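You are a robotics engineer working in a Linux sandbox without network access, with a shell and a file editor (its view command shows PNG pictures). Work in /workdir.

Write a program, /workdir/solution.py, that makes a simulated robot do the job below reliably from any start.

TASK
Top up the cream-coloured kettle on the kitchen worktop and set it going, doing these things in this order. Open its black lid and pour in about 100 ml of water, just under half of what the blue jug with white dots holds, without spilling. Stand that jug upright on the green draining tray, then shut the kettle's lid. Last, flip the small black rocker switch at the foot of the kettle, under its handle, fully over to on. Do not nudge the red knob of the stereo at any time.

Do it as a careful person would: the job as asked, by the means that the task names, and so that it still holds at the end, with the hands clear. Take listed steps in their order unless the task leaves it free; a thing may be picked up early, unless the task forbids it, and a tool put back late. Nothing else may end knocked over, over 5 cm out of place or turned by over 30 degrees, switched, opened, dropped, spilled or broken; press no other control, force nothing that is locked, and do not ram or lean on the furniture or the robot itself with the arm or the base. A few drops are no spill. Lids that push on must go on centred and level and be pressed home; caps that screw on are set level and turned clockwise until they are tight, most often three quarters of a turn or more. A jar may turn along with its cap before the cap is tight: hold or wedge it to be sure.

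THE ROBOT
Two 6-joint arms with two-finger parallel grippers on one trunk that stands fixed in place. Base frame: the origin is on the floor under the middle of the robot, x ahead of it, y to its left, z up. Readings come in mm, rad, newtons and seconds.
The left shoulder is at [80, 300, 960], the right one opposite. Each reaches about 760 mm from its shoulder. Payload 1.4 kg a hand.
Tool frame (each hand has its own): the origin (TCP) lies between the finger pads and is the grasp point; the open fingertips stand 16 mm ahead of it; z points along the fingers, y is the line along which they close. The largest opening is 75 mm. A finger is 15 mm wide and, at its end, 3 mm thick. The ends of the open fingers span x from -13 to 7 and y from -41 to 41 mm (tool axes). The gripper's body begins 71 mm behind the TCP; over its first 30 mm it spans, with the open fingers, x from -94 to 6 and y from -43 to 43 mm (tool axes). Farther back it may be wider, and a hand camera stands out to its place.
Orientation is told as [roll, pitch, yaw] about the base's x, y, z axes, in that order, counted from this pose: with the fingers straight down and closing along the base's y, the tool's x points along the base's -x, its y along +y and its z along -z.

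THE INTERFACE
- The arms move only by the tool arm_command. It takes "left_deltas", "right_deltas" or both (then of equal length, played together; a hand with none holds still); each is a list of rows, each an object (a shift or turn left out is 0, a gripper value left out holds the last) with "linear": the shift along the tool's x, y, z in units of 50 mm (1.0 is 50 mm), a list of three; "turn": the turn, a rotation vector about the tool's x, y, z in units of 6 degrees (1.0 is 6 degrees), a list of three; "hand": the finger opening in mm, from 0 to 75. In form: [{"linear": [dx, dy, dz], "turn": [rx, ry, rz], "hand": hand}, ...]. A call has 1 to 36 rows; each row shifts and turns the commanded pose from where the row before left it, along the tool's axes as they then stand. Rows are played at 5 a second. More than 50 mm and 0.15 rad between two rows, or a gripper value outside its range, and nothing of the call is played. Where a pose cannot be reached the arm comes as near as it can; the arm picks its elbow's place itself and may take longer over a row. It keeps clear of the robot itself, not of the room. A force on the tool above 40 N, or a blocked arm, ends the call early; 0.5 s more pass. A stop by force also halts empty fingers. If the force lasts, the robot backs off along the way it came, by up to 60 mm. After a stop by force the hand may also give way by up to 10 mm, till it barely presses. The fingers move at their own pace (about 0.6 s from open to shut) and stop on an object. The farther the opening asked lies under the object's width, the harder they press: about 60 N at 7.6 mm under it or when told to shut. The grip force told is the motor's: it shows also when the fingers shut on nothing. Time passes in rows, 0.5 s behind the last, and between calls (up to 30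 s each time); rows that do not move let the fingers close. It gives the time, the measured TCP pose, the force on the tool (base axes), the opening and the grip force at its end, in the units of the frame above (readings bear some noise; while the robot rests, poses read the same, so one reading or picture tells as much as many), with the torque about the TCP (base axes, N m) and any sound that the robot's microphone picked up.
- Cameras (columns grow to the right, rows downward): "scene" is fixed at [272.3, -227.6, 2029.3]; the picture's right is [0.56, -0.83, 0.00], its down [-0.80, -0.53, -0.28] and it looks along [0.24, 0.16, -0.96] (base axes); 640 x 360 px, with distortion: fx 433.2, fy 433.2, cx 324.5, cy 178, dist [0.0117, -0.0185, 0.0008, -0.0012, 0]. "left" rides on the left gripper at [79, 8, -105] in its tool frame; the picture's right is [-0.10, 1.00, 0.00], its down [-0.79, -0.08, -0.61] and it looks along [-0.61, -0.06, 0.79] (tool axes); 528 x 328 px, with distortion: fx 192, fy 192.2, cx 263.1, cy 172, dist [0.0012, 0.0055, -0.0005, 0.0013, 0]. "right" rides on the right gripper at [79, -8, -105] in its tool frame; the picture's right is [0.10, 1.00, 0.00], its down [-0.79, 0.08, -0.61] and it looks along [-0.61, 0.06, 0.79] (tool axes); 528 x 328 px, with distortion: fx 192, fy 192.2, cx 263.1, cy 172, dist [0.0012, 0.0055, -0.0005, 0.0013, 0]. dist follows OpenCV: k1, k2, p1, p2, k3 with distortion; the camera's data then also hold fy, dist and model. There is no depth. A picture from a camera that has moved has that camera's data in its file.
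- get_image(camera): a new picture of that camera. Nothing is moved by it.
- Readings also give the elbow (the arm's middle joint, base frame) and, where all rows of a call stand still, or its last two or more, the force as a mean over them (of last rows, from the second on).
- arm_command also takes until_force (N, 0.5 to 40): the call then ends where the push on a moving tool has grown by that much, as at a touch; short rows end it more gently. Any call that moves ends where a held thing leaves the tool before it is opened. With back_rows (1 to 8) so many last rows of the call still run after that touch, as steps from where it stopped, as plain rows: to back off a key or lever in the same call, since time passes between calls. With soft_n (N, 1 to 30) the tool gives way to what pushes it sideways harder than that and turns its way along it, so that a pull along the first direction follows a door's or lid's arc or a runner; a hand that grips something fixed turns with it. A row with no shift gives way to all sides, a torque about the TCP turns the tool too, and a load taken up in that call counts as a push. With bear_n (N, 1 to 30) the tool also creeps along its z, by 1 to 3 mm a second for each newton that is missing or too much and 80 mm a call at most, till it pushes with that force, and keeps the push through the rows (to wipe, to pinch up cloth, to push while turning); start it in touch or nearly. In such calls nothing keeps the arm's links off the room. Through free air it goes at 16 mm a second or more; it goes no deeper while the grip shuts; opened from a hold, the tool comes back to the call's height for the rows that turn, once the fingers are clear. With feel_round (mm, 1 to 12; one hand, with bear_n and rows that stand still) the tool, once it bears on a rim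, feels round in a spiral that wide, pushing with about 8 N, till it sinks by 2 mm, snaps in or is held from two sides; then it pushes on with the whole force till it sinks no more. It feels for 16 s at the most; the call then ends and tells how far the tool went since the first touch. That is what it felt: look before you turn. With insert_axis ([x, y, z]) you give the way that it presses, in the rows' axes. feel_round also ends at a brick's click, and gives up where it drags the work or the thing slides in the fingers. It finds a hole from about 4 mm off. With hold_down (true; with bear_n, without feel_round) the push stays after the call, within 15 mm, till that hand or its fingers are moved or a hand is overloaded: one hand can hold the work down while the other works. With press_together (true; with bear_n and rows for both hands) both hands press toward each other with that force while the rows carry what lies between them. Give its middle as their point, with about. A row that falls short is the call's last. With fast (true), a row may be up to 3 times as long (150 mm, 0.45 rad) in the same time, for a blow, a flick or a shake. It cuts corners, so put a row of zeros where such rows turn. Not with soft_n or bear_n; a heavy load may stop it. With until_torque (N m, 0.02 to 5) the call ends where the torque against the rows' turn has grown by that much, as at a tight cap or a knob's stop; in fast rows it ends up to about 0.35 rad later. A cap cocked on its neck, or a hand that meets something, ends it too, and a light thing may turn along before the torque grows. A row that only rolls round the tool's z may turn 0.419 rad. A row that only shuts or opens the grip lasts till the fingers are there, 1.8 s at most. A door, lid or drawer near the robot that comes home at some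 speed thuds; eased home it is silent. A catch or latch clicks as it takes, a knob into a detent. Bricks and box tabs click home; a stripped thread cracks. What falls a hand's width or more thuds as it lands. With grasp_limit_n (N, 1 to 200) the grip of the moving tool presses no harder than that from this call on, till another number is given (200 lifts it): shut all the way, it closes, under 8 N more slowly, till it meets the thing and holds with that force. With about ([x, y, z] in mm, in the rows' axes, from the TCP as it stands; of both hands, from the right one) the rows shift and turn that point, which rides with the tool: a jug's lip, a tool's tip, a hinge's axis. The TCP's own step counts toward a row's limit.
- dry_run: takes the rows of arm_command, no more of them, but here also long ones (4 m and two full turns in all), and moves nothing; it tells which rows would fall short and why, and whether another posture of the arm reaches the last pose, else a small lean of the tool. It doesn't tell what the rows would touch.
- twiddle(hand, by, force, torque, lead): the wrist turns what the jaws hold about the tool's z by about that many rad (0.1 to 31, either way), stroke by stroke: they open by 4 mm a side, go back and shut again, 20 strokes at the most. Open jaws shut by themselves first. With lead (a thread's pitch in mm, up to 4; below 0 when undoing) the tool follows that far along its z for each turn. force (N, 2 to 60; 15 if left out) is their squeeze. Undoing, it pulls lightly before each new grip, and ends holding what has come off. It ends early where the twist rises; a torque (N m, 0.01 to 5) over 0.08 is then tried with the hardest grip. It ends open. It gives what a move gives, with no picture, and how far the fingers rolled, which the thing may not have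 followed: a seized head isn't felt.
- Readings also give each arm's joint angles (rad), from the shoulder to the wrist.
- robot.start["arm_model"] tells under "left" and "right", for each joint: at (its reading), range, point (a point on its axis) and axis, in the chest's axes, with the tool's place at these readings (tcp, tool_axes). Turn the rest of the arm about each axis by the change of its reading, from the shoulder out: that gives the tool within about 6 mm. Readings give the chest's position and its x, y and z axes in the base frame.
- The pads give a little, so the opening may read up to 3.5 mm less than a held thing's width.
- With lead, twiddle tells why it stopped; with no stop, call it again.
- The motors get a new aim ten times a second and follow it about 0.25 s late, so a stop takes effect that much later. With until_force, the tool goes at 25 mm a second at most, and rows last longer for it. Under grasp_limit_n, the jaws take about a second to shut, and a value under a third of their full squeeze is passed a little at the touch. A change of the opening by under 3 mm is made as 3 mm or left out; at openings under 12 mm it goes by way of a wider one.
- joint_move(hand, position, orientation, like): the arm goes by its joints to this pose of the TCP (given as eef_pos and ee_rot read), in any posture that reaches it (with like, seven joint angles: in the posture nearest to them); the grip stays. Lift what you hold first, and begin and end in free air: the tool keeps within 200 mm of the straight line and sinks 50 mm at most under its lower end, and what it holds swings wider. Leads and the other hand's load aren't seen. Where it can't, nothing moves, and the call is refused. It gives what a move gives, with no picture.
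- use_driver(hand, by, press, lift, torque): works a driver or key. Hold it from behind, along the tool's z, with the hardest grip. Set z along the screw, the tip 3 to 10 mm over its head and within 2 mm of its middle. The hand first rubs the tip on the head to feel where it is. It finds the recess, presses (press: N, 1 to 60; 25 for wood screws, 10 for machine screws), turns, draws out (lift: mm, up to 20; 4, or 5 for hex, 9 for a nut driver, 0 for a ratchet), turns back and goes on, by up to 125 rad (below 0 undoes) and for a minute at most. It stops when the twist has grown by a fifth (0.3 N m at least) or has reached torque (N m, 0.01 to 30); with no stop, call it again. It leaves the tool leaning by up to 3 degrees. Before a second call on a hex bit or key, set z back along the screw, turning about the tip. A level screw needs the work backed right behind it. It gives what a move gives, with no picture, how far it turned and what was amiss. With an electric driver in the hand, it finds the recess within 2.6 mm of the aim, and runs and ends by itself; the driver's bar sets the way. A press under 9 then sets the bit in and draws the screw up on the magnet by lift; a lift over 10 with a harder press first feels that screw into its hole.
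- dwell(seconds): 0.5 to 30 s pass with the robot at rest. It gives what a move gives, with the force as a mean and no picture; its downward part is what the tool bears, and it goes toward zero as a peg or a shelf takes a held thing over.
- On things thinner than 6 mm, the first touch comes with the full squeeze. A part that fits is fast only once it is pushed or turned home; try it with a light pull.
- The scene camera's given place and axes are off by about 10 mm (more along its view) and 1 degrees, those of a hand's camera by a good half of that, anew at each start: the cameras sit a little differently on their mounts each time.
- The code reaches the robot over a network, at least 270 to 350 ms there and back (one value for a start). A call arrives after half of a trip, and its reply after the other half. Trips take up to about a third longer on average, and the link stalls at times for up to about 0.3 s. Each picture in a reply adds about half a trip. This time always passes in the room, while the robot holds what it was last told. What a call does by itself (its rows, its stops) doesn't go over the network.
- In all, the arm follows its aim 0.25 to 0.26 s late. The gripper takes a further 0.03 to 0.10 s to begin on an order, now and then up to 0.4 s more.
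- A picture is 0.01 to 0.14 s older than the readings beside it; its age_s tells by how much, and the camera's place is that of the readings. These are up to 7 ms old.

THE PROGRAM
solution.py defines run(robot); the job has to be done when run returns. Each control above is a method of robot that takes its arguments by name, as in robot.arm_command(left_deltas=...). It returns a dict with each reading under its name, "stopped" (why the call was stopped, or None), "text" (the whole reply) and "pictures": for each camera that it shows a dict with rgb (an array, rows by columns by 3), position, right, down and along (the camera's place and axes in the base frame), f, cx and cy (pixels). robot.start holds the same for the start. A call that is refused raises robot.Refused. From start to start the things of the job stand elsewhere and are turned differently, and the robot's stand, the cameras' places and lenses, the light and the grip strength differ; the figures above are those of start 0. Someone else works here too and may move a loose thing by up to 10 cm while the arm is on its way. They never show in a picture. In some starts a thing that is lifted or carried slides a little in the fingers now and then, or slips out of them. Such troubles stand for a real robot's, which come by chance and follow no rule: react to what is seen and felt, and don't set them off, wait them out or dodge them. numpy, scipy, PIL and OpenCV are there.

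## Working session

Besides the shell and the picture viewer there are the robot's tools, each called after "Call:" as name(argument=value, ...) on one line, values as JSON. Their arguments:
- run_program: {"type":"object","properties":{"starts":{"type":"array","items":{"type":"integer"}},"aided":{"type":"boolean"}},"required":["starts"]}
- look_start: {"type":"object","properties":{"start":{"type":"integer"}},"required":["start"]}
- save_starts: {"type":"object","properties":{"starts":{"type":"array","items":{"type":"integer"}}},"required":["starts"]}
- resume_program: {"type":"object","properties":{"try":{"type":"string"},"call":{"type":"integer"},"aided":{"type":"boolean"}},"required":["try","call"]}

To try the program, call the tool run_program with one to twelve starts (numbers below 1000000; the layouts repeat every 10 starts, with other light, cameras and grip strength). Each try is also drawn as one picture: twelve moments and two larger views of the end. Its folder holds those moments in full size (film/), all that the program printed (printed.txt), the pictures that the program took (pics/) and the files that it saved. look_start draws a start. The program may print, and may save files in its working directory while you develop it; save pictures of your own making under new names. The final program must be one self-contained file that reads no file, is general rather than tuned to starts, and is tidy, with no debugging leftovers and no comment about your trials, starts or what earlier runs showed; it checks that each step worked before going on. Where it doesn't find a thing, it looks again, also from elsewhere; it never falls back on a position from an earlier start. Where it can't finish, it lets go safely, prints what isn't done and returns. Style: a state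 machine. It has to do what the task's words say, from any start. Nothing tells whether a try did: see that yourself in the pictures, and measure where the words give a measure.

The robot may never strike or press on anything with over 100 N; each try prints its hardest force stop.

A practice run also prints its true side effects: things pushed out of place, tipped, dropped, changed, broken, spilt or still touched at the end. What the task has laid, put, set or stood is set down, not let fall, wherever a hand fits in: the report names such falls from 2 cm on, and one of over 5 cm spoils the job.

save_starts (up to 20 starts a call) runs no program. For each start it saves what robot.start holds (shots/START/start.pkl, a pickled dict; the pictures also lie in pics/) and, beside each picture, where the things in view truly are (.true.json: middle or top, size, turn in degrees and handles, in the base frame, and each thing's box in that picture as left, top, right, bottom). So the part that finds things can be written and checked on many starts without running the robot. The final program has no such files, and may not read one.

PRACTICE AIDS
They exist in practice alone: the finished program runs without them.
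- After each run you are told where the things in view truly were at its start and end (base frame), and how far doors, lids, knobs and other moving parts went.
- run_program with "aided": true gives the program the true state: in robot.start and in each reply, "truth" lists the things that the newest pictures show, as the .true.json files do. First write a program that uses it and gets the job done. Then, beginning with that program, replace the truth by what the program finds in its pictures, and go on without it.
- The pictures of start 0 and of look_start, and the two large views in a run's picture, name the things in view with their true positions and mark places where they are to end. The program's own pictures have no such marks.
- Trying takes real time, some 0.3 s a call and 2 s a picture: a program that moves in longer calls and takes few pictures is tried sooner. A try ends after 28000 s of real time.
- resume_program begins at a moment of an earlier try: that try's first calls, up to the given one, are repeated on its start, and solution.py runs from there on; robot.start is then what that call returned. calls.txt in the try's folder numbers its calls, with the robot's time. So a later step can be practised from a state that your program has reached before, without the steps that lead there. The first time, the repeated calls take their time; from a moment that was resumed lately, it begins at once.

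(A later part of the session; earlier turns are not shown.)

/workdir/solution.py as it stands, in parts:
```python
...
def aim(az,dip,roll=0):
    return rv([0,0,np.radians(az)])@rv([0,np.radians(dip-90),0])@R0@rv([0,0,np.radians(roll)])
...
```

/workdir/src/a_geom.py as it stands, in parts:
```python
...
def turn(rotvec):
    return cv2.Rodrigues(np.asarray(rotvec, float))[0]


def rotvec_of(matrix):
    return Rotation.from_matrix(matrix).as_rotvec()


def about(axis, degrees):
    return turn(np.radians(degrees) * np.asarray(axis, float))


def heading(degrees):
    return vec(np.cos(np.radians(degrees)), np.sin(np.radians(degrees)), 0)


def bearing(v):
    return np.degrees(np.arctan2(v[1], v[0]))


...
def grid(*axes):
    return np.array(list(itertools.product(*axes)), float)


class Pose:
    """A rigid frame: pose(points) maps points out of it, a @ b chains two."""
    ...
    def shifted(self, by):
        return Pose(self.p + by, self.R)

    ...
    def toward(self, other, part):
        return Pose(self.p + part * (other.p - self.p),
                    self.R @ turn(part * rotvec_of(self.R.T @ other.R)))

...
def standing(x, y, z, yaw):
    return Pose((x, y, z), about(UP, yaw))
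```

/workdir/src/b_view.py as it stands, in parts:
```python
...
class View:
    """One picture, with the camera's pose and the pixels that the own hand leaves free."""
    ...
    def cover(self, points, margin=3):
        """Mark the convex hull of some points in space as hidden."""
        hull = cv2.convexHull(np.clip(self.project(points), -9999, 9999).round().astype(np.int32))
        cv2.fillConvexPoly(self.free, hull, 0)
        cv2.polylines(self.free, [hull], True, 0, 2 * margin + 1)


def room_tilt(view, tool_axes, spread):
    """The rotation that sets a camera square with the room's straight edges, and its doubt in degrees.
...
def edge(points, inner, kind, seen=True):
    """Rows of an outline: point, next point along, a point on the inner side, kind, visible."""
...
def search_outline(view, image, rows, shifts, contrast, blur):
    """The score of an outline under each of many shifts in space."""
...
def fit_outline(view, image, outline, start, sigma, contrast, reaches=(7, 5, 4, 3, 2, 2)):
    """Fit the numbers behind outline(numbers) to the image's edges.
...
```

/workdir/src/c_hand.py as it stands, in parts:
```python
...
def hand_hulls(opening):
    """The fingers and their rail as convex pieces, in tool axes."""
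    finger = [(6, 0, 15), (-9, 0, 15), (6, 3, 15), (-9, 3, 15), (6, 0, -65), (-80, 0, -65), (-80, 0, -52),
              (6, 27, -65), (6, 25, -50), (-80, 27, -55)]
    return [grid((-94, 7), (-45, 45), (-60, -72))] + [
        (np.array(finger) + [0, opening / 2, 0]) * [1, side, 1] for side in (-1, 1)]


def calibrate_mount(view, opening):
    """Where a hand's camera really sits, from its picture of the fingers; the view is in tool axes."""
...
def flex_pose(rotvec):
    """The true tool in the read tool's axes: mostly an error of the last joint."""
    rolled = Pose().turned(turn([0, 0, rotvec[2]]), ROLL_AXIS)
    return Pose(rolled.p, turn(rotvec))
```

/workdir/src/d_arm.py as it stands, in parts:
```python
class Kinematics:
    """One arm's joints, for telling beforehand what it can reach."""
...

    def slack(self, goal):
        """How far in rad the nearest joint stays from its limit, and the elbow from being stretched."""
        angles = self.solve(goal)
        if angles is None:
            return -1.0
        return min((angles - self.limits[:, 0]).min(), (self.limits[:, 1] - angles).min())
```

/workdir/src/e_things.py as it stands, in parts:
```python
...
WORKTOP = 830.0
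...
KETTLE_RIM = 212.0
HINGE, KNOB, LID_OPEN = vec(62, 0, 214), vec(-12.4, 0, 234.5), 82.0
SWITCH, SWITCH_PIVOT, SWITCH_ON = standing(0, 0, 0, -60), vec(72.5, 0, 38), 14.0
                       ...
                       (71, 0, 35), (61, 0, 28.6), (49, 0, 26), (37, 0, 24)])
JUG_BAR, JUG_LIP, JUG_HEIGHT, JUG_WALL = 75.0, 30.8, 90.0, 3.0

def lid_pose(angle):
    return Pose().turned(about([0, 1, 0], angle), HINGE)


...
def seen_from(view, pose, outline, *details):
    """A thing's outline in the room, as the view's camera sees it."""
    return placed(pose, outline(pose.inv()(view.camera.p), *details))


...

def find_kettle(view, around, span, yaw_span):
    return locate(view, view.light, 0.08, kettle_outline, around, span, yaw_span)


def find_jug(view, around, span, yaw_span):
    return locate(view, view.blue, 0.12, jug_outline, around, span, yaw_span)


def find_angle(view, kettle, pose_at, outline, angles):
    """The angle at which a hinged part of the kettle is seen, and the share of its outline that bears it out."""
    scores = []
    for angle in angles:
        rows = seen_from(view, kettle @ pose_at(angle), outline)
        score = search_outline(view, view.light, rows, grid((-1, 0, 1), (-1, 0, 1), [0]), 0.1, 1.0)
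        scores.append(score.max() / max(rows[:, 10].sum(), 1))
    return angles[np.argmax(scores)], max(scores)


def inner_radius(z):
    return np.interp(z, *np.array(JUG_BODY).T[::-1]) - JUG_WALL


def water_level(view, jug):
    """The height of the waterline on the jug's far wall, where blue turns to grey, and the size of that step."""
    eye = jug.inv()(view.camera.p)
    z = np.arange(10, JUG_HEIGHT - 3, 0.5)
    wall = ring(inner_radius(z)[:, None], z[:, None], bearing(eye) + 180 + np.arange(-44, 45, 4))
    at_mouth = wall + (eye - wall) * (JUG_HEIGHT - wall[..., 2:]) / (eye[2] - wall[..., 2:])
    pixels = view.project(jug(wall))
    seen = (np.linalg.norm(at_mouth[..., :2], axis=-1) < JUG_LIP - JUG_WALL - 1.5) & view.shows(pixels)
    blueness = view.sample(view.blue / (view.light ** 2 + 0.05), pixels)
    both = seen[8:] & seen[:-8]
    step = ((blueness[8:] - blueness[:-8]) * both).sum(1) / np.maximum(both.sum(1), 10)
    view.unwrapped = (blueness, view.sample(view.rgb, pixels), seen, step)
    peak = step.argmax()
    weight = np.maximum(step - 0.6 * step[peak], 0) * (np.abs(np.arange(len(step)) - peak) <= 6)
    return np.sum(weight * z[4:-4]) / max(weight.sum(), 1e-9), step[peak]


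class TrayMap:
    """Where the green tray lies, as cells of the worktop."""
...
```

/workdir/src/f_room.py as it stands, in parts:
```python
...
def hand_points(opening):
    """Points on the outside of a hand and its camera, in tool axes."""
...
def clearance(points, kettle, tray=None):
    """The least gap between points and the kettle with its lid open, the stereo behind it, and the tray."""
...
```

```bash
cd /workdir; cat >> src/d_arm.py <<'E'


class Trouble(Exception):
    """A step has not worked."""


class Arm:
    """One arm. Its poses are those of the real tool: the readings, put right by what its camera sees."""

    def __init__(self, robot, name):
        self.robot, self.name = robot, name
        self.kinematics = Kinematics(robot.start, name)
        self.take_readings(robot.start)
        self.command = self.read
        self.flex, self.flex_known = np.zeros(3), False
        self.sag = np.zeros(6)          # what the command has to be ahead of the reading: mm and rad, base axes
        view = View(robot.start["pictures"][name])
        view.camera = self.nominal_mount = self.read.inv() @ view.camera
        self.mount = calibrate_mount(view, self.opening)[0]

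    def take_readings(self, reply):
        turned = Rotation.from_euler("xyz", reply[self.name + "_ee_rot"]).as_matrix()
        self.read = Pose(reply[self.name + "_eef_pos"], turned @ TOOL_DOWN)
        self.opening = reply[self.name + "_opening"]

    @property
    def pose(self):
        return self.read @ flex_pose(self.flex)

    def command_for(self, goal):
        read = goal @ flex_pose(self.flex).inv()
        return Pose(read.p + self.sag[:3], turn(self.sag[3:]) @ read.R)

    def send(self, rows, **options):
        for i in range(0, len(rows), 36):
            try:
                reply = self.robot.arm_command(**{self.name + "_deltas": rows[i:i + 36]}, **options)
            except self.robot.Refused as refusal:
                self.command = self.read
                raise Trouble(f"the {self.name} arm refused a move: {refusal}")
            self.take_readings(reply)
            if reply["stopped"]:
                self.command, self.sag = self.read, np.zeros(6)
                raise Trouble(f"the {self.name} arm was stopped: {reply['stopped']}")

    def move(self, *goals, speed=150, rate=35, rest=0):
        """Lead the tool through some poses in one smooth run, at mm and degrees a second."""
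        corners = [self.command] + [self.command_for(goal) for goal in goals]
        gaps = np.array([a.gap(b) for a, b in zip(corners, corners[1:])])
        times = np.r_[0, np.cumsum((gaps / [speed, rate]).max(1) + 1e-6)]
        count = int(times[-1] * 5) + 3
        pace = np.minimum(np.minimum(np.arange(count) + 1, count - np.arange(count)), 3)
        rows = []
        for at in np.interp(np.cumsum(pace) / pace.sum() * times[-1], times, np.arange(len(corners))):
            i = min(int(at), len(goals) - 1)
            pose = corners[i].toward(corners[i + 1], at - i)
            step, self.command = self.command.inv() @ pose, pose
            rows.append({"linear": (step.p / 50).tolist(), "turn": (rotvec_of(step.R) / np.radians(6)).tolist()})
        self.send(rows + [{}] * rest)

    def settle(self, goal, within=1.5, tries=4):
        """Make up for the joints' give till the tool stands at the goal; gives the distance left."""
        for _ in range(tries):
            distance, angle = self.pose.gap(goal)
            if distance < within and angle < 0.5 * within:
                break
            self.sag += 0.8 * np.r_[goal.p - self.pose.p, rotvec_of(goal.R @ self.pose.R.T)]
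            self.sag = np.clip(self.sag, -MOST_SAG, MOST_SAG)
            self.move(goal, speed=40, rate=10)
        return self.pose.gap(goal)[0]

    def reach(self, *goals, within=1.5, **pace):
        self.move(*goals, **pace)
        if self.settle(goals[-1], within) > within + 8:
            raise Trouble(f"the {self.name} hand does not get where it should")

    def fingers(self, opening, force=200):
        self.send([{"hand": opening}] * (2 if force == 200 else 5), grasp_limit_n=force)
        return self.opening

    def look(self):
        """A picture from the hand's camera; the room's straight edges in it tell how the hand is really turned."""
        view = View(self.robot.get_image(camera=self.name)["pictures"][self.name])
        self.read = view.camera @ self.nominal_mount.inv()
        view.camera = self.pose @ self.mount
        for hull in hand_hulls(self.opening):
            view.cover(self.pose(hull))
        rotation, doubt = room_tilt(view, self.pose.R, vec(1.5, 1.5, 1.5) if self.flex_known else vec(2, 2, 4))
        if doubt < 0.6 and (not self.flex_known or np.linalg.norm(rotvec_of(rotation)) < np.radians(4)):
            self.flex, self.flex_known = rotvec_of(self.read.R.T @ rotation @ self.pose.R), True
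        view.camera = self.pose @ self.mount
        return view
E
python3 - <<'E'
s=open('/workdir/src/d_arm.py').read()
s='''# ------------------------------------------------------------------ the arms

MOST_SAG = vec(35, 35, 50, 0.2, 0.2, 0.2)


'''+s
s=s[:s.index("    def slack")].rstrip()+"\n\n\n"+s[s.index("class Trouble"):]
open('/workdir/src/d_arm.py','w').write(s)
s=open('/workdir/src/e_things.py').read()
s=s.replace('''def find_angle(''','''def find_held_jug(view, expected):
    """The pose of the jug in the fingers, where it may have slid or tipped, and the fit's share."""
    def pose_of(n):
        return expected @ Pose(n[:3]) @ Pose().turned(turn(np.radians(n[3:])), vec(JUG_BAR, 0, 58))

    steps = np.arange(-12, 12.1, 2)
    shifts = grid(steps, (-4, -2, 0, 2, 4), steps)
    best = (-np.inf, None)
    for pitch in range(-24, 25, 6):
        rows = seen_from(view, pose_of(vec(0, 0, 0, 0, pitch, 0)), jug_outline)
        score = search_outline(view, view.blue, rows, shifts @ expected.R.T, 0.24, 2.0)
        score -= 0.02 * (shifts ** 2).sum(1) + 0.1 * abs(pitch)
        if score.max() > best[0]:
            best = (score.max(), np.r_[shifts[score.argmax()], 0, pitch, 0])
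    numbers, share, _ = fit_outline(view, view.blue, lambda n: seen_from(view, pose_of(n), jug_outline), best[1],
                                    [4, 1.5, 4, 1.5, 3, 3], 0.12, (6, 4, 3, 2, 2))
    return pose_of(numbers), share


def find_angle(''')
s=s.replace('''def water_level(''','''def volume_under(point, up):
    """The ml that the jug holds under a level through a point; both in the jug's frame."""
    z = np.arange(JUG_FLOOR + 0.25, JUG_HEIGHT, 0.5)
    radius = inner_radius(z)
    edge_at = np.clip((point @ up - z * up[2]) / max(np.hypot(up[0], up[1]), 1e-6) / radius, -1, 1)
    return np.sum(radius ** 2 * (np.arccos(-edge_at) + edge_at * np.sqrt(1 - edge_at ** 2))) * 0.5 / 1000


def volume_kept(tilt):
    """The ml that stay in the jug at a tilt in degrees."""
    return volume_under(vec(JUG_LIP - JUG_WALL, 0, JUG_HEIGHT), about([0, 1, 0], -tilt) @ UP)


def tilt_keeping(volume):
    tilts = np.arange(90.0, -1, -1)
    return np.interp(volume, [volume_kept(tilt) for tilt in tilts], tilts)


def water_level(''')
s=s.replace("JUG_BAR, JUG_LIP, JUG_HEIGHT, JUG_WALL = 75.0, 30.8, 90.0, 3.0","JUG_BAR, JUG_LIP, JUG_HEIGHT, JUG_WALL, JUG_FLOOR = 75.0, 30.8, 90.0, 3.0, 4.0")
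open('/workdir/src/e_things.py','w').write(s)
E
cat > src/g_job.py <<'E'
# ------------------------------------------------------------------ the job

WANTED_ML, SHORT_ML = 100.0, 10.0
TRAY_FLOOR = 7.0
PARKED = {"left": Pose((320, 340, 1050), aim(0, 60)), "right": Pose((330, -320, 1050), aim(0, 60))}
LOOKOUTS = {"left": [Pose((370, 170, 1070), aim(0, 52)), Pose((370, 60, 1080), aim(5, 55)),
                     Pose((360, 280, 1090), aim(-20, 55))],
            "right": [Pose((380, -220, 1060), aim(12, 54)), Pose((390, -100, 1080), aim(0, 56)),
                      Pose((400, -340, 1060), aim(25, 52))]}


def backed(pose, distance):
    return pose @ Pose((0, 0, -distance))


def handle_hold(dip, depth=13, height=57, slant=0):
    """The tool on the jug's handle, in the jug's frame, with the TCP depth mm past the bar."""
    return Pose(vec(JUG_BAR, 0, height) + depth * heading(180 + slant), aim(180 + slant, dip))


class Job:
    """A state machine: each state is a method that does one step, checks it and names the next state."""

    def __init__(self, robot):
        self.left, self.right = Arm(robot, "left"), Arm(robot, "right")
        self.kettles = {}               # the kettle's pose as each arm sees it
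        self.jug = self.tray = None     # as the right arm sees them
        self.held = None                # the jug in the tool's frame while it is carried
        self.first_ml = self.now_ml = None
        self.pours = 0

    # ---- looking

    def see_kettle(self, arm, view, span=20, yaw_span=8):
        around = self.kettles.get(arm.name, standing(650, 130, WORKTOP + 5, -90))
        kettle, share = find_kettle(view, around, span, yaw_span)
        if share > 0.55:
            self.kettles[arm.name] = kettle
        return share > 0.55

    def see_jug(self, view, span=20, yaw_span=8, around=None):
        jug, share = find_jug(view, around or self.jug, span, yaw_span)
        if share > 0.42:
            self.jug = jug
        return share > 0.42

    def search_kettle(self, arm):
        for lookout in LOOKOUTS[arm.name]:
            arm.move(lookout)
            if self.see_kettle(arm, arm.look(), 200, 60):
                return
        raise Trouble("the kettle is not seen")

    def search_jug(self):
        for lookout in LOOKOUTS["right"]:
            self.right.move(lookout)
            view = self.right.look()
            self.kettles.setdefault("right", self.kettles["left"])
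            self.tray = TrayMap(view)
            if (self.see_kettle(self.right, view, 40) and self.tray.area > 40000
                    and self.see_jug(view, 250, 90, standing(650, -100, self.kettles["right"].p[2], 180))):
                return
        raise Trouble("the jug or the tray is not seen")

    def front_view(self, side=30):
        """The left hand stands before the kettle and looks at all of it."""
        kettle = self.kettles["left"]
        self.left.move(Pose(kettle.p + [-185, side, 225], aim(-side / 3.5, 48)))
        view = self.left.look()
        if not (self.see_kettle(self.left, view) or self.see_kettle(self.left, view, 120, 45)):
            raise Trouble("the kettle is not where it was")
        return view

    # ---- the lid

    def knob_hold(self, angle):
        return self.kettles["left"] @ lid_pose(angle) @ Pose(KNOB + [0, -2, 1.5], aim(80, 18))

    def lid_angle(self, view):
        return find_angle(view, self.kettles["left"], lid_pose, lid_outline, np.arange(-3, 88.0))

    def swing_lid(self, start, end):
        left = self.left
        left.fingers(55)
        left.reach(backed(self.knob_hold(start), 130), backed(self.knob_hold(start), 65), within=3)
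        if not self.see_kettle(left, left.look(), 12):
            raise Trouble("the kettle is not seen before its lid")
        left.reach(backed(self.knob_hold(start), 30), speed=60)
        left.reach(self.knob_hold(start), speed=40)
        if not 17 < left.fingers(0, 25) < 28:
            raise Trouble("the lid's knob is not between the fingers")
        left.move(*(self.knob_hold(angle) for angle in np.linspace(start, end, 12)[1:]), speed=40, rate=22)
        left.fingers(50)
        left.move(backed(self.knob_hold(end), 70), speed=70)
        return self.lid_angle(left.look())

    # ---- the jug

    def gap(self, tool, opening, back=70):
        """The hand's clearance at a pose and on its way in."""
        points = np.vstack([backed(tool, b)(hand_points(opening)) for b in range(0, back + 1, 10)])
        kettle = self.kettles["right"]
        return min(clearance(points, kettle, self.tray), points[:, 2].min() - kettle.p[2])

    def face_jug(self, hold, opening):
        """Bring the open right hand before the jug's handle and see that the jug is still there."""
        right = self.right
        right.fingers(opening)
        for _ in range(3):
            before = self.jug
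            right.reach(backed(self.jug @ hold, 55), within=3)
            view = right.look()
            self.see_kettle(right, view, 10)
            if not self.see_jug(view):
                raise Trouble("the jug is not where it was")
            if self.jug.gap(before)[0] < 12:
                right.reach(backed(self.jug @ hold, 28), speed=60)
                return right.reach(self.jug @ hold, speed=35)
        raise Trouble("the jug is not where it was")

    def see_held_jug(self):
        right = self.right
        view = right.look()
        jug, share = find_held_jug(view, right.pose @ self.held)
        if right.opening < 5 or share < 0.35:
            self.held = None
            raise Trouble("the jug has left the fingers")
        self.held = right.pose.inv() @ jug
        return jug

    def tool_for(self, jug):
        return jug @ self.held.inv()

    def pick_up(self, hold, height):
        right = self.right
        self.face_jug(hold, 40)
        if not 6 < right.fingers(0) < 18:
            raise Trouble("the jug's handle is not between the fingers")
        self.held = hold.inv()
        lifted = self.jug.shifted(height * UP)
        right.reach(self.tool_for(lifted), within=4, speed=30)
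        self.see_held_jug()
        return lifted

    def put_down(self, place):
        right = self.right
        right.reach(self.tool_for(place.shifted(22 * UP)), within=3, speed=50, rate=15)
        self.see_held_jug()
        right.reach(self.tool_for(place.shifted(10 * UP)), within=2, speed=25, rate=10)
        right.move(self.tool_for(place), speed=15)
        right.sag = np.zeros(6)
        right.move(self.tool_for(place.shifted(-2 * UP)), speed=20, rate=5)
        right.fingers(40)
        self.jug, self.held = place, None
        right.move(backed(right.pose, 60), speed=50)

    def station(self):
        """A free place at the front of the worktop, where the hand's camera can hang before the edge."""
        kettle = self.kettles["right"]
        places = [standing(*kettle.p + [-68, y, 0], 188) for y in range(-200, -139, 10)]
        return max(places, key=lambda place: clearance(
            np.vstack([place(JUG_POINTS), (place @ handle_hold(3))(hand_points(40))]), kettle, self.tray))

    def pouring_pose(self, tilt):
        """The jug over the kettle, tipped to the hand's right with its lip as low as it safely goes."""
        kettle = self.kettles["right"]
        azimuth = bearing(kettle.p - self.right.kinematics.points[1]) - 15
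        way = heading(azimuth - 90)
        lip = kettle(vec(-5, 0, KETTLE_RIM + np.interp(tilt, (0, 25, 45, 65, 90), (115, 100, 68, 45, 35)))) - 17 * way
        upright = standing(*lip - JUG_LIP * way - JUG_HEIGHT * UP, azimuth + 180)
        return upright.turned(about(np.cross(UP, way), tilt), lip)

    def tip(self, start, end, rate, rest=0):
        poses = [self.tool_for(self.pouring_pose(tilt)) for tilt in np.linspace(start, end, 7)[1:]]
        self.right.move(*poses, speed=40, rate=rate, rest=rest)

    # ---- the states

    def find_kettle(self):
        self.search_kettle(self.left)
        return "open_lid"

    def open_lid(self):
        self.front_view()
        angle, share = self.swing_lid(0, LID_OPEN - 1)
        if angle < 72:
            raise Trouble("the lid is not open")
        self.left.move(backed(self.knob_hold(LID_OPEN), 140), PARKED["left"])
        return "find_jug"

    def find_jug(self):
        self.search_jug()
        return "free_handle"

    def free_handle(self):
        """Where the hand has no room to grip the handle squarely, take it from the side and swing it out."""
        right = self.right
        if self.gap(self.jug @ handle_hold(35), 40) > 14:
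            return "fetch_jug"
        holds = [handle_hold(dip, -3, height, slant) for dip in (28, 32, 36) for height in (58, 64)
                 for slant in (-45, -35, 25, 35, 45)]
        hold = max(holds, key=lambda h: self.gap(self.jug @ h, 32))
        self.face_jug(hold, 32)
        if not 6 < right.fingers(0, 6) < 26:
            raise Trouble("the jug's handle is not between the fingers")
        swung = self.jug @ standing(0, 0, 0, 28 * np.sign(-hold.R[1, 2]))
        shift = swung(vec(JUG_BAR, 0, 0)) - self.jug(vec(JUG_BAR, 0, 0))
        right.reach((self.jug @ hold).shifted(shift), within=3, speed=20)
        right.fingers(36)
        right.move(backed(right.pose, 55), speed=50)
        if not self.see_jug(right.look(), 30, 30, swung):
            raise Trouble("the jug is not where it was")
        return "fetch_jug"

    def fetch_jug(self):
        lifted = self.pick_up(handle_hold(35), 38)
        station, kettle = self.station(), self.kettles["right"]
        lane = min(kettle.p[1] - 208, lifted.p[1])
        self.right.move(*(self.tool_for(standing(x, lane, lifted.p[2], yaw)) for x, yaw in
                          ((lifted.p[0] - 15, lifted.yaw), (station.p[0] + 20, station.yaw))), speed=60, rate=15)
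        self.put_down(station)
        return "gauge"

    def gauge(self):
        right = self.right
        via = Pose(self.jug.p + [-150, 0, 150], aim(10, 35, -20))
        right.move(via)
        right.fingers(20)
        right.reach(Pose(self.jug.p + [-18, 34, 165], aim(20, 42, -97)), within=5)
        view = right.look()
        if not self.see_jug(view, 30, 30):
            raise Trouble("the jug is not where it was")
        level, step = water_level(view, self.jug)
        right.move(via)
        self.now_ml = volume_under(level * UP, UP)
        self.first_ml = self.first_ml or self.now_ml
        if self.first_ml - self.now_ml > WANTED_ML - SHORT_ML or self.pours >= 3:
            return "stand_jug"
        return "pour"

    def pour(self):
        right, kettle, station = self.right, self.kettles["right"], self.jug
        self.pick_up(handle_hold(3), 25)
        upright = self.pouring_pose(0)
        way = [standing(*kettle.p + [-110, -170, 90], station.yaw),
               standing(*kettle.p + [-135, -90, 220], upright.yaw),
               standing(*kettle.p + [-125, 0, 240], upright.yaw)]
        right.reach(*map(self.tool_for, way + [upright]), within=3, speed=80, rate=15)
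        self.see_held_jug()
        brim, final = tilt_keeping(self.now_ml) - 12, tilt_keeping(self.first_ml - WANTED_ML)
        self.tip(0, brim, 12)
        self.see_held_jug()
        right.settle(self.tool_for(self.pouring_pose(brim)), 2)
        self.pours += 1
        self.tip(brim, final - 4, 4, 5)
        self.see_held_jug()
        right.settle(self.tool_for(self.pouring_pose(final - 4)), 2)
        self.tip(final - 4, final, 3, 15)
        self.see_held_jug()
        self.tip(final, 0, 20)
        right.move(*map(self.tool_for, way[::-1]), speed=80, rate=15)
        self.put_down(station)
        return "gauge"

    def stand_jug(self):
        right = self.right
        lifted = self.pick_up(handle_hold(36), 50)
        spots = grid(np.arange(540, 681, 10), np.arange(-560, 200, 10), [lifted.p[2] - 50 + TRAY_FLOOR])
        merit = np.minimum(-self.tray.distance(spots), 95) - 0.05 * np.linalg.norm(spots - lifted.p, axis=1)
        place = standing(*spots[merit.argmax()], 180)
        right.move(self.tool_for(place.shifted(45 * UP)), speed=70, rate=15)
        self.put_down(place)
        right.move(backed(right.pose, 60))
        if not self.see_jug(right.look()):
            raise Trouble("the jug does not stand on the tray")
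        right.move(PARKED["right"])
        return "shut_lid"

    def shut_lid(self):
        self.front_view()
        self.swing_lid(LID_OPEN, -1)
        self.left.move(backed(self.knob_hold(0), 130))
        self.lid_angle(self.front_view(-50))
        return "switch_on"

    def switch_on(self):
        left = self.left
        view = self.front_view()
        find_angle(view, self.kettles["left"], switch_pose, switch_outline, np.arange(-4, 20.0))
        left.fingers(0, 10)

        def over_switch(height):
            tip = (self.kettles["left"] @ SWITCH)(vec(116, 0, 41 + height))
            return Pose(tip - aim(15, 45) @ vec(6, 0, 15), aim(15, 45))

        left.reach(backed(over_switch(25), 60), over_switch(25), within=3, speed=100)
        self.see_kettle(left, left.look(), 12)
        left.reach(over_switch(8), speed=30)
        for depth in (-2, -6, -10, -14, -18, -22):
            left.move(over_switch(depth), speed=15)
        left.move(over_switch(25), backed(over_switch(25), 60), speed=50)
        find_angle(self.front_view(), self.kettles["left"], switch_pose, switch_outline, np.arange(-4, 20.0))
        left.move(PARKED["left"])
        return "done"

    def run(self):
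        for arm in (self.left, self.right):
            arm.move(PARKED[arm.name])
        state = "find_kettle"
        while state != "done":
            state = getattr(self, state)()


def run(robot):
    Job(robot).run()
E
cat > harness.py <<'E'

# ---- development harness
import pickle as _pk, functools as _ft, traceback as _tb
np.set_printoptions(precision=1,suppress=True,linewidth=220)
_LOG=[];_T={};_J=[None];_NOW={'t':0,'state':''}
class _Spy:
    def __init__(s,r): s.r=r;s.start=r.start;s.Refused=r.Refused;s.n=0
    def _do(s,f,**k):
        r=getattr(s.r,f)(**k);s.n+=1
        if 't' in r:_NOW['t']=r['t']
        _T.update({t['name']:t for t in r.get('truth',[])});_NOW['r']=r
        ex=[l for l in r['text'].split('\n') if f=='arm_command' and l.strip() and not l.startswith(('left_','right_','chest','t:'))]
        if ex:print('   TEXT',ex)
        return r
    def arm_command(s,**k): return s._do('arm_command',**k)
    def get_image(s,**k): return s._do('get_image',**k)
    def dwell(s,**k): return s._do('dwell',**k)
    def dry_run(s,**k): return s._do('dry_run',**k)
def _fmt(x):
    if isinstance(x,Pose): return f'P({x.p} yaw {x.yaw:.1f} tilt {x.tilt:.1f})'
    if isinstance(x,tuple): return '('+', '.join(map(_fmt,x))+')'
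    if isinstance(x,(float,np.floating)): return f'{x:.2f}'
    return str(x)
def _truth(n):
    t=_T.get(n)
    if not t:return ''
    if 'now' in t:return f" TRUE {t['now']}"
    c=vec(*t['centre'])-(31.3 if n=='kettle' else 22.5)*heading(t['yaw']);return f" TRUE {c[:2]} z {t['foot_top_z'][0]} yaw {t['yaw']} tilt {t['tilt']}"
def _trace(n,tn=None):
    f=globals()[n]
    def g(*a,**k):
        r=f(*a,**k);print('  ',n,_fmt(r),_truth(tn(a) if callable(tn) else tn))
        if isinstance(a[0],View): _LOG[-1]['calls'].append((n,r if n!='find_angle' else (r,a[1],a[2].__name__),a[1] if n=='water_level' else None))
        return r
    globals()[n]=g
_trace('find_kettle','kettle');_trace('find_jug','coffee bean jug');_trace('find_held_jug','coffee bean jug');_trace('water_level')
_trace('find_angle',lambda a:'kettle lid' if a[2] is lid_pose else 'kettle switch')
_look=Arm.look
def _l(s):
    v=_look(s);print(f"  look{len(_LOG)} {s.name} t={_NOW['t']} at",s.pose.p,'flex',np.degrees(s.flex),'open',s.opening)
    _LOG.append(dict(state=_NOW['state'],cam=s.name,pic=_NOW['r']['pictures'][s.name],camera=(v.camera.p,v.camera.R),tool=(s.pose.p,s.pose.R),opening=s.opening,T=dict(_T),calls=[],t=_NOW['t']));return v
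Arm.look=_l
_move=Arm.move
def _m(s,*g,**k):
    _move(s,*g,**k)
    if VERBOSE: print(f"    move t={_NOW['t']}",g[-1].p,'err',s.pose.p-g[-1].p,np.degrees(rotvec_of(s.pose.R@g[-1].R.T)),'sag',s.sag[:3],'F',_NOW['r'][s.name+'_ft_force'])
Arm.move=_m
_fing=Arm.fingers
def _f(s,*a):
    r=_fing(s,*a)
    if a[0]==0:print('   shut',r,_NOW['r'][s.name+'_gripper_force'])
    return r
Arm.fingers=_f
def _st(n):
    f=getattr(Job,n)
    def g(s):
        print(f"== {n} t={_NOW['t']}");_NOW['state']=n
        try:r=f(s)
        except Trouble as e: print('   TROUBLE',e);raise
        if n=='gauge':print('   ML',_fmt((s.first_ml,s.now_ml)))
        return r
    setattr(Job,n,g)
for _n in STATES_TRACED:_st(_n)
def _plain(x):
    if isinstance(x,Pose):return ('P',x.p,x.R)
    if isinstance(x,(tuple,list)):return type(x)(map(_plain,x))
    return x
_run=run
def run(robot):
    sp=_Spy(robot)
    try:_run(sp)
    except Exception:_tb.print_exc()
    print('calls',sp.n,'t',_NOW['t'])
    for e in _LOG:e['calls']=_plain(e['calls'])
    _pk.dump(_LOG,open('log.pkl','wb'))
E
cat > mk.sh <<'E'
#!/bin/bash
# mk.sh [final|quiet|verbose] [extra file]
cd /workdir
python3 - "$@" <<'P'
import glob,sys,re
mode=sys.argv[1]
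s='\n\n\n'.join(open(f).read().strip('\n') for f in sorted(glob.glob('src/[a-g]_*.py')))+'\n'
if mode!='final':
    job=open('src/g_job.py').read();job=job[job.index('# ---- the states'):]
    if '# ---- the machine' in job: job=job[:job.index('# ---- the machine')]
    st=[n for n in re.findall(r'    def (\w+)\(self\)',job) if n!='run']
    s+=f'\nVERBOSE={mode=="verbose"}\nSTATES_TRACED={st}\n'
    if len(sys.argv)>2: s+=open(sys.argv[2]).read()
    s+=open('harness.py').read()
open('solution.py','w').write(s);compile(s,'solution.py','exec')
P
E
chmod +x mk.sh; ./mk.sh verbose; python3 -c "
from dev import *
print([(t,round(volume_kept(t))) for t in range(0,91,10)],volume_under(57.7*UP,UP))"
```

```text
[(0, 258), (10, 246), (20, 232), (30, 215), (40, 193), (50, 162), (60, 118), (70, 71), (80, 32), (90, 5)] 168.1005320217496
```

Call:
run_program(starts=[0], aided=true)

```text
start 0: the program ran to its end; ended at 217 s after 111 calls; force stops 0; side effects: bean jug tipped; spilled 3 ml or g; bean jug is still touched; something was spilt; picture: runs/009_start0/film.png
truly, at the start (base frame, mm): kettle lid middle [611.0, 117.0, 1045.0], turned to -0.0 degrees (shut 0.0, open 82.0); coffee bean jug middle [676.0, -60.0, 875.0], turned 180.0 degrees; kettle middle [610.0, 89.0, 944.0], turned -90.0 degrees; draining tray middle [685.0, -338.0, 842.0], turned -58.0 degrees; kettle switch middle [513.0, 65.0, 868.0], turned to -0.0 degrees (shut 0.0, open 14.0); stereo power knob middle [727.0, 255.0, 1020.0], turned to 0.0 degrees (shut 0.0, open 70.0); honey jar middle [560.0, 380.0, 883.0], turned -120.0 degrees; honey jar lid middle [560.0, 380.0, 936.0], turned -120.0 degrees; far kitchen drawer middle [657.0, -360.0, 725.0], slid to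 0.0 (shut 0.0, open 343.0); low crate middle [585.0, 470.0, 915.0], turned -90.0 degrees; kettle base middle [610.0, 120.0, 841.0], turned -90.0 degrees; cream tub middle [610.0, 540.0, 897.0], turned -140.0 degrees; cream tub cap middle [610.0, 540.0, 957.0], turned -140.0 degrees; near kitchen drawer middle [657.0, 480.0, 725.0], slid to 0.0 (shut 0.0, open 343.0); near cassette flap middle [731.0, 225.0, 911.0], turned to -0.0 degrees (shut 0.0, open 38.0)
truly, at the end (base frame, mm): kettle lid middle [611.0, 67.0, 1102.0], turned to 81.9 degrees (shut 0.0, open 82.0); coffee bean jug middle [559.0, 188.0, 1075.0], turned -150.0 degrees; kettle middle [610.0, 89.0, 944.0], turned -90.0 degrees; draining tray middle [685.0, -338.0, 842.0], turned -58.0 degrees; kettle switch middle [514.0, 64.0, 868.0], turned to 0.0 degrees (shut 0.0, open 14.0); stereo power knob middle [727.0, 255.0, 1020.0], turned to 0.0 degrees (shut 0.0, open 70.0); stereo volume knob middle [727.0, 160.0, 1020.0], turned to 0.0 degrees (shut 0.0, open 240.0); stereo tuning knob middle [727.0, 65.0, 1020.0], turned to 0.0 degrees (shut 0.0, open 270.0); kettle base middle [610.0, 120.0, 841.0], turned -90.0 degrees; honey jar lid middle [560.0, 380.0, 936.0], turned -120.0 degrees; near cassette flap middle [731.0, 225.0, 911.0], turned to -0.0 degrees (shut 0.0, open 38.0); far cassette flap middle [731.0, 95.0, 911.0], turned to -0.0 degrees (shut 0.0, open 38.0); honey jar middle [560.0, 380.0, 883.0], turned -120.0 degrees; glue bottle middle [830.0, 210.0, 1215.0], turned 180.0 degrees; low crate middle [585.0, 470.0, 915.0], turned -90.0 degrees; stereo middle [869.0, 160.0, 998.0], turned -90.0 degrees
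truly, parts that move: kettle lid turns from 0 (shut) to 82 (open) degrees: -0 at the start, -0 to 82 on the way, 81.9 at the end; kettle switch turns from 0 (shut) to 14 (open) degrees: -0 at the start, -0 to -0 on the way, 0 at the end; stereo power knob turns from 0 (shut) to 70 (open) degrees: 0 at the start, 0 to 0 on the way, 0 at the end; far kitchen drawer slides from 0 (shut) to 343 (open) mm: 0 at the start, 0 to 0 on the way, 0 at the end; near kitchen drawer slides from 0 (shut) to 343 (open) mm: 0 at the start, 0 to 0 on the way, 0 at the end; near cassette flap turns from 0 (shut) to 38 (open) degrees: -0 at the start, -0 to -0 on the way, -0 at the end; stereo volume knob turns from 0 (shut) to 240 (open) degrees: 0 at the start, 0 to 0 on the way, 0 at the end; stereo tuning knob turns from 0 (shut) to 270 (open) degrees: 0 at the start, 0 to 0 on the way, 0 at the end
2 [ 516.8  153.5 1124.2] err [ 1.  -1.6 -5. ] [-1.9 -0.5  0.1] sag [-20.9 -15.9  47.4] F [4.8, 4.7, -2.3]
  look16 right t=203.2 at [ 516.9  151.3 1119.3] flex [ 3.2  1.4 -3.8] open 10.8
   find_held_jug (P([ 555.4  216.2 1076.9] yaw -157.6 tilt 47.7), 0.79)  TRUE [580.  192.2] z 1028.0 yaw -153.0 tilt 48
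   TEXT ["right joints allow a turn about the tool's z of: [1.047, -2.967]"]
    move t=206.0 [ 520.8  156.4 1123.7] err [ 1.9  0.2 10.9] [ 2.  -1.8  1.1] sag [-17.8 -11.8  50. ] F [-1.7, -2.0, -2.1]
   TEXT ["right joints allow a turn about the tool's z of: [1.047, -2.967]"]
    move t=207.6 [ 520.8  156.4 1123.7] err [1.7 0.1 7.1] [ 1.7 -1.3  0.8] sag [-19.3 -12.   41.3] F [1.1, 1.1, -1.5]
   TEXT ["right joints allow a turn about the tool's z of: [1.047, -2.967]"]
    move t=209.1 [ 520.8  156.4 1123.7] err [ 1.5 -1.5 -3.7] [ 0.1  0.  -0. ] sag [-20.6 -12.   35.6] F [2.9, 1.1, -1.9]
   TEXT ["right joints allow a turn about the tool's z of: [1.047, -2.967]"]
    move t=210.6 [ 520.8  156.4 1123.7] err [-0.2 -0.2 -4.8] [-0.2  0.4 -0.2] sag [-21.8 -10.9  38.6] F [0.3, -0.7, -3.4]
   TEXT ["right joints allow a turn about the tool's z of: [1.047, -2.967]", 'stops so far: 1', 'stopped in row 24 (right hand): the arm was blocked; the commanded pose is now the measured one']
   TROUBLE the right arm was stopped: stopped in row 24 (right hand): the arm was blocked; the commanded pose is now the measured one
Traceback (most recent call last):
  File "solution.py", line 1150, in run
    try:_run(sp)
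        ~~~~^^^^
  File "solution.py", line 1076, in run
    Job(robot).run()
    ~~~~~~~~~~~~~~^^
  File "solution.py", line 1072, in run
    state = getattr(self, state)()
  File "solution.py", line 1137, in g
    try:r=f(s)
          ~^^^
  File "solution.py", line 1019, in pour
    self.tip(final - 4, final, 3, 15)
    ~~~~~~~~^^^^^^^^^^^^^^^^^^^^^^^^^
  File "solution.py", line 936, in tip
    self.right.move(*poses, speed=40, rate=rate, rest=rest)
    ~~~~~~~~~~~~~~~^^^^^^^^^^^^^^^^^^^^^^^^^^^^^^^^^^^^^^^^
  File "solution.py", line 1124, in _m
    _move(s,*g,**k)
    ~~~~~^^^^^^^^^^
  File "solution.py", line 466, in move
    self.send(rows + [{}] * rest)
    ~~~~~~~~~^^^^^^^^^^^^^^^^^^^^
  File "solution.py", line 451, in send
    raise Trouble(f"the {self.name} arm was stopped: {reply['stopped']}")
<run_path>.Trouble: the right arm was stopped: stopped in row 24 (right hand): the arm was blocked; the commanded pose is now the measured one
calls 111 t 216.7
```

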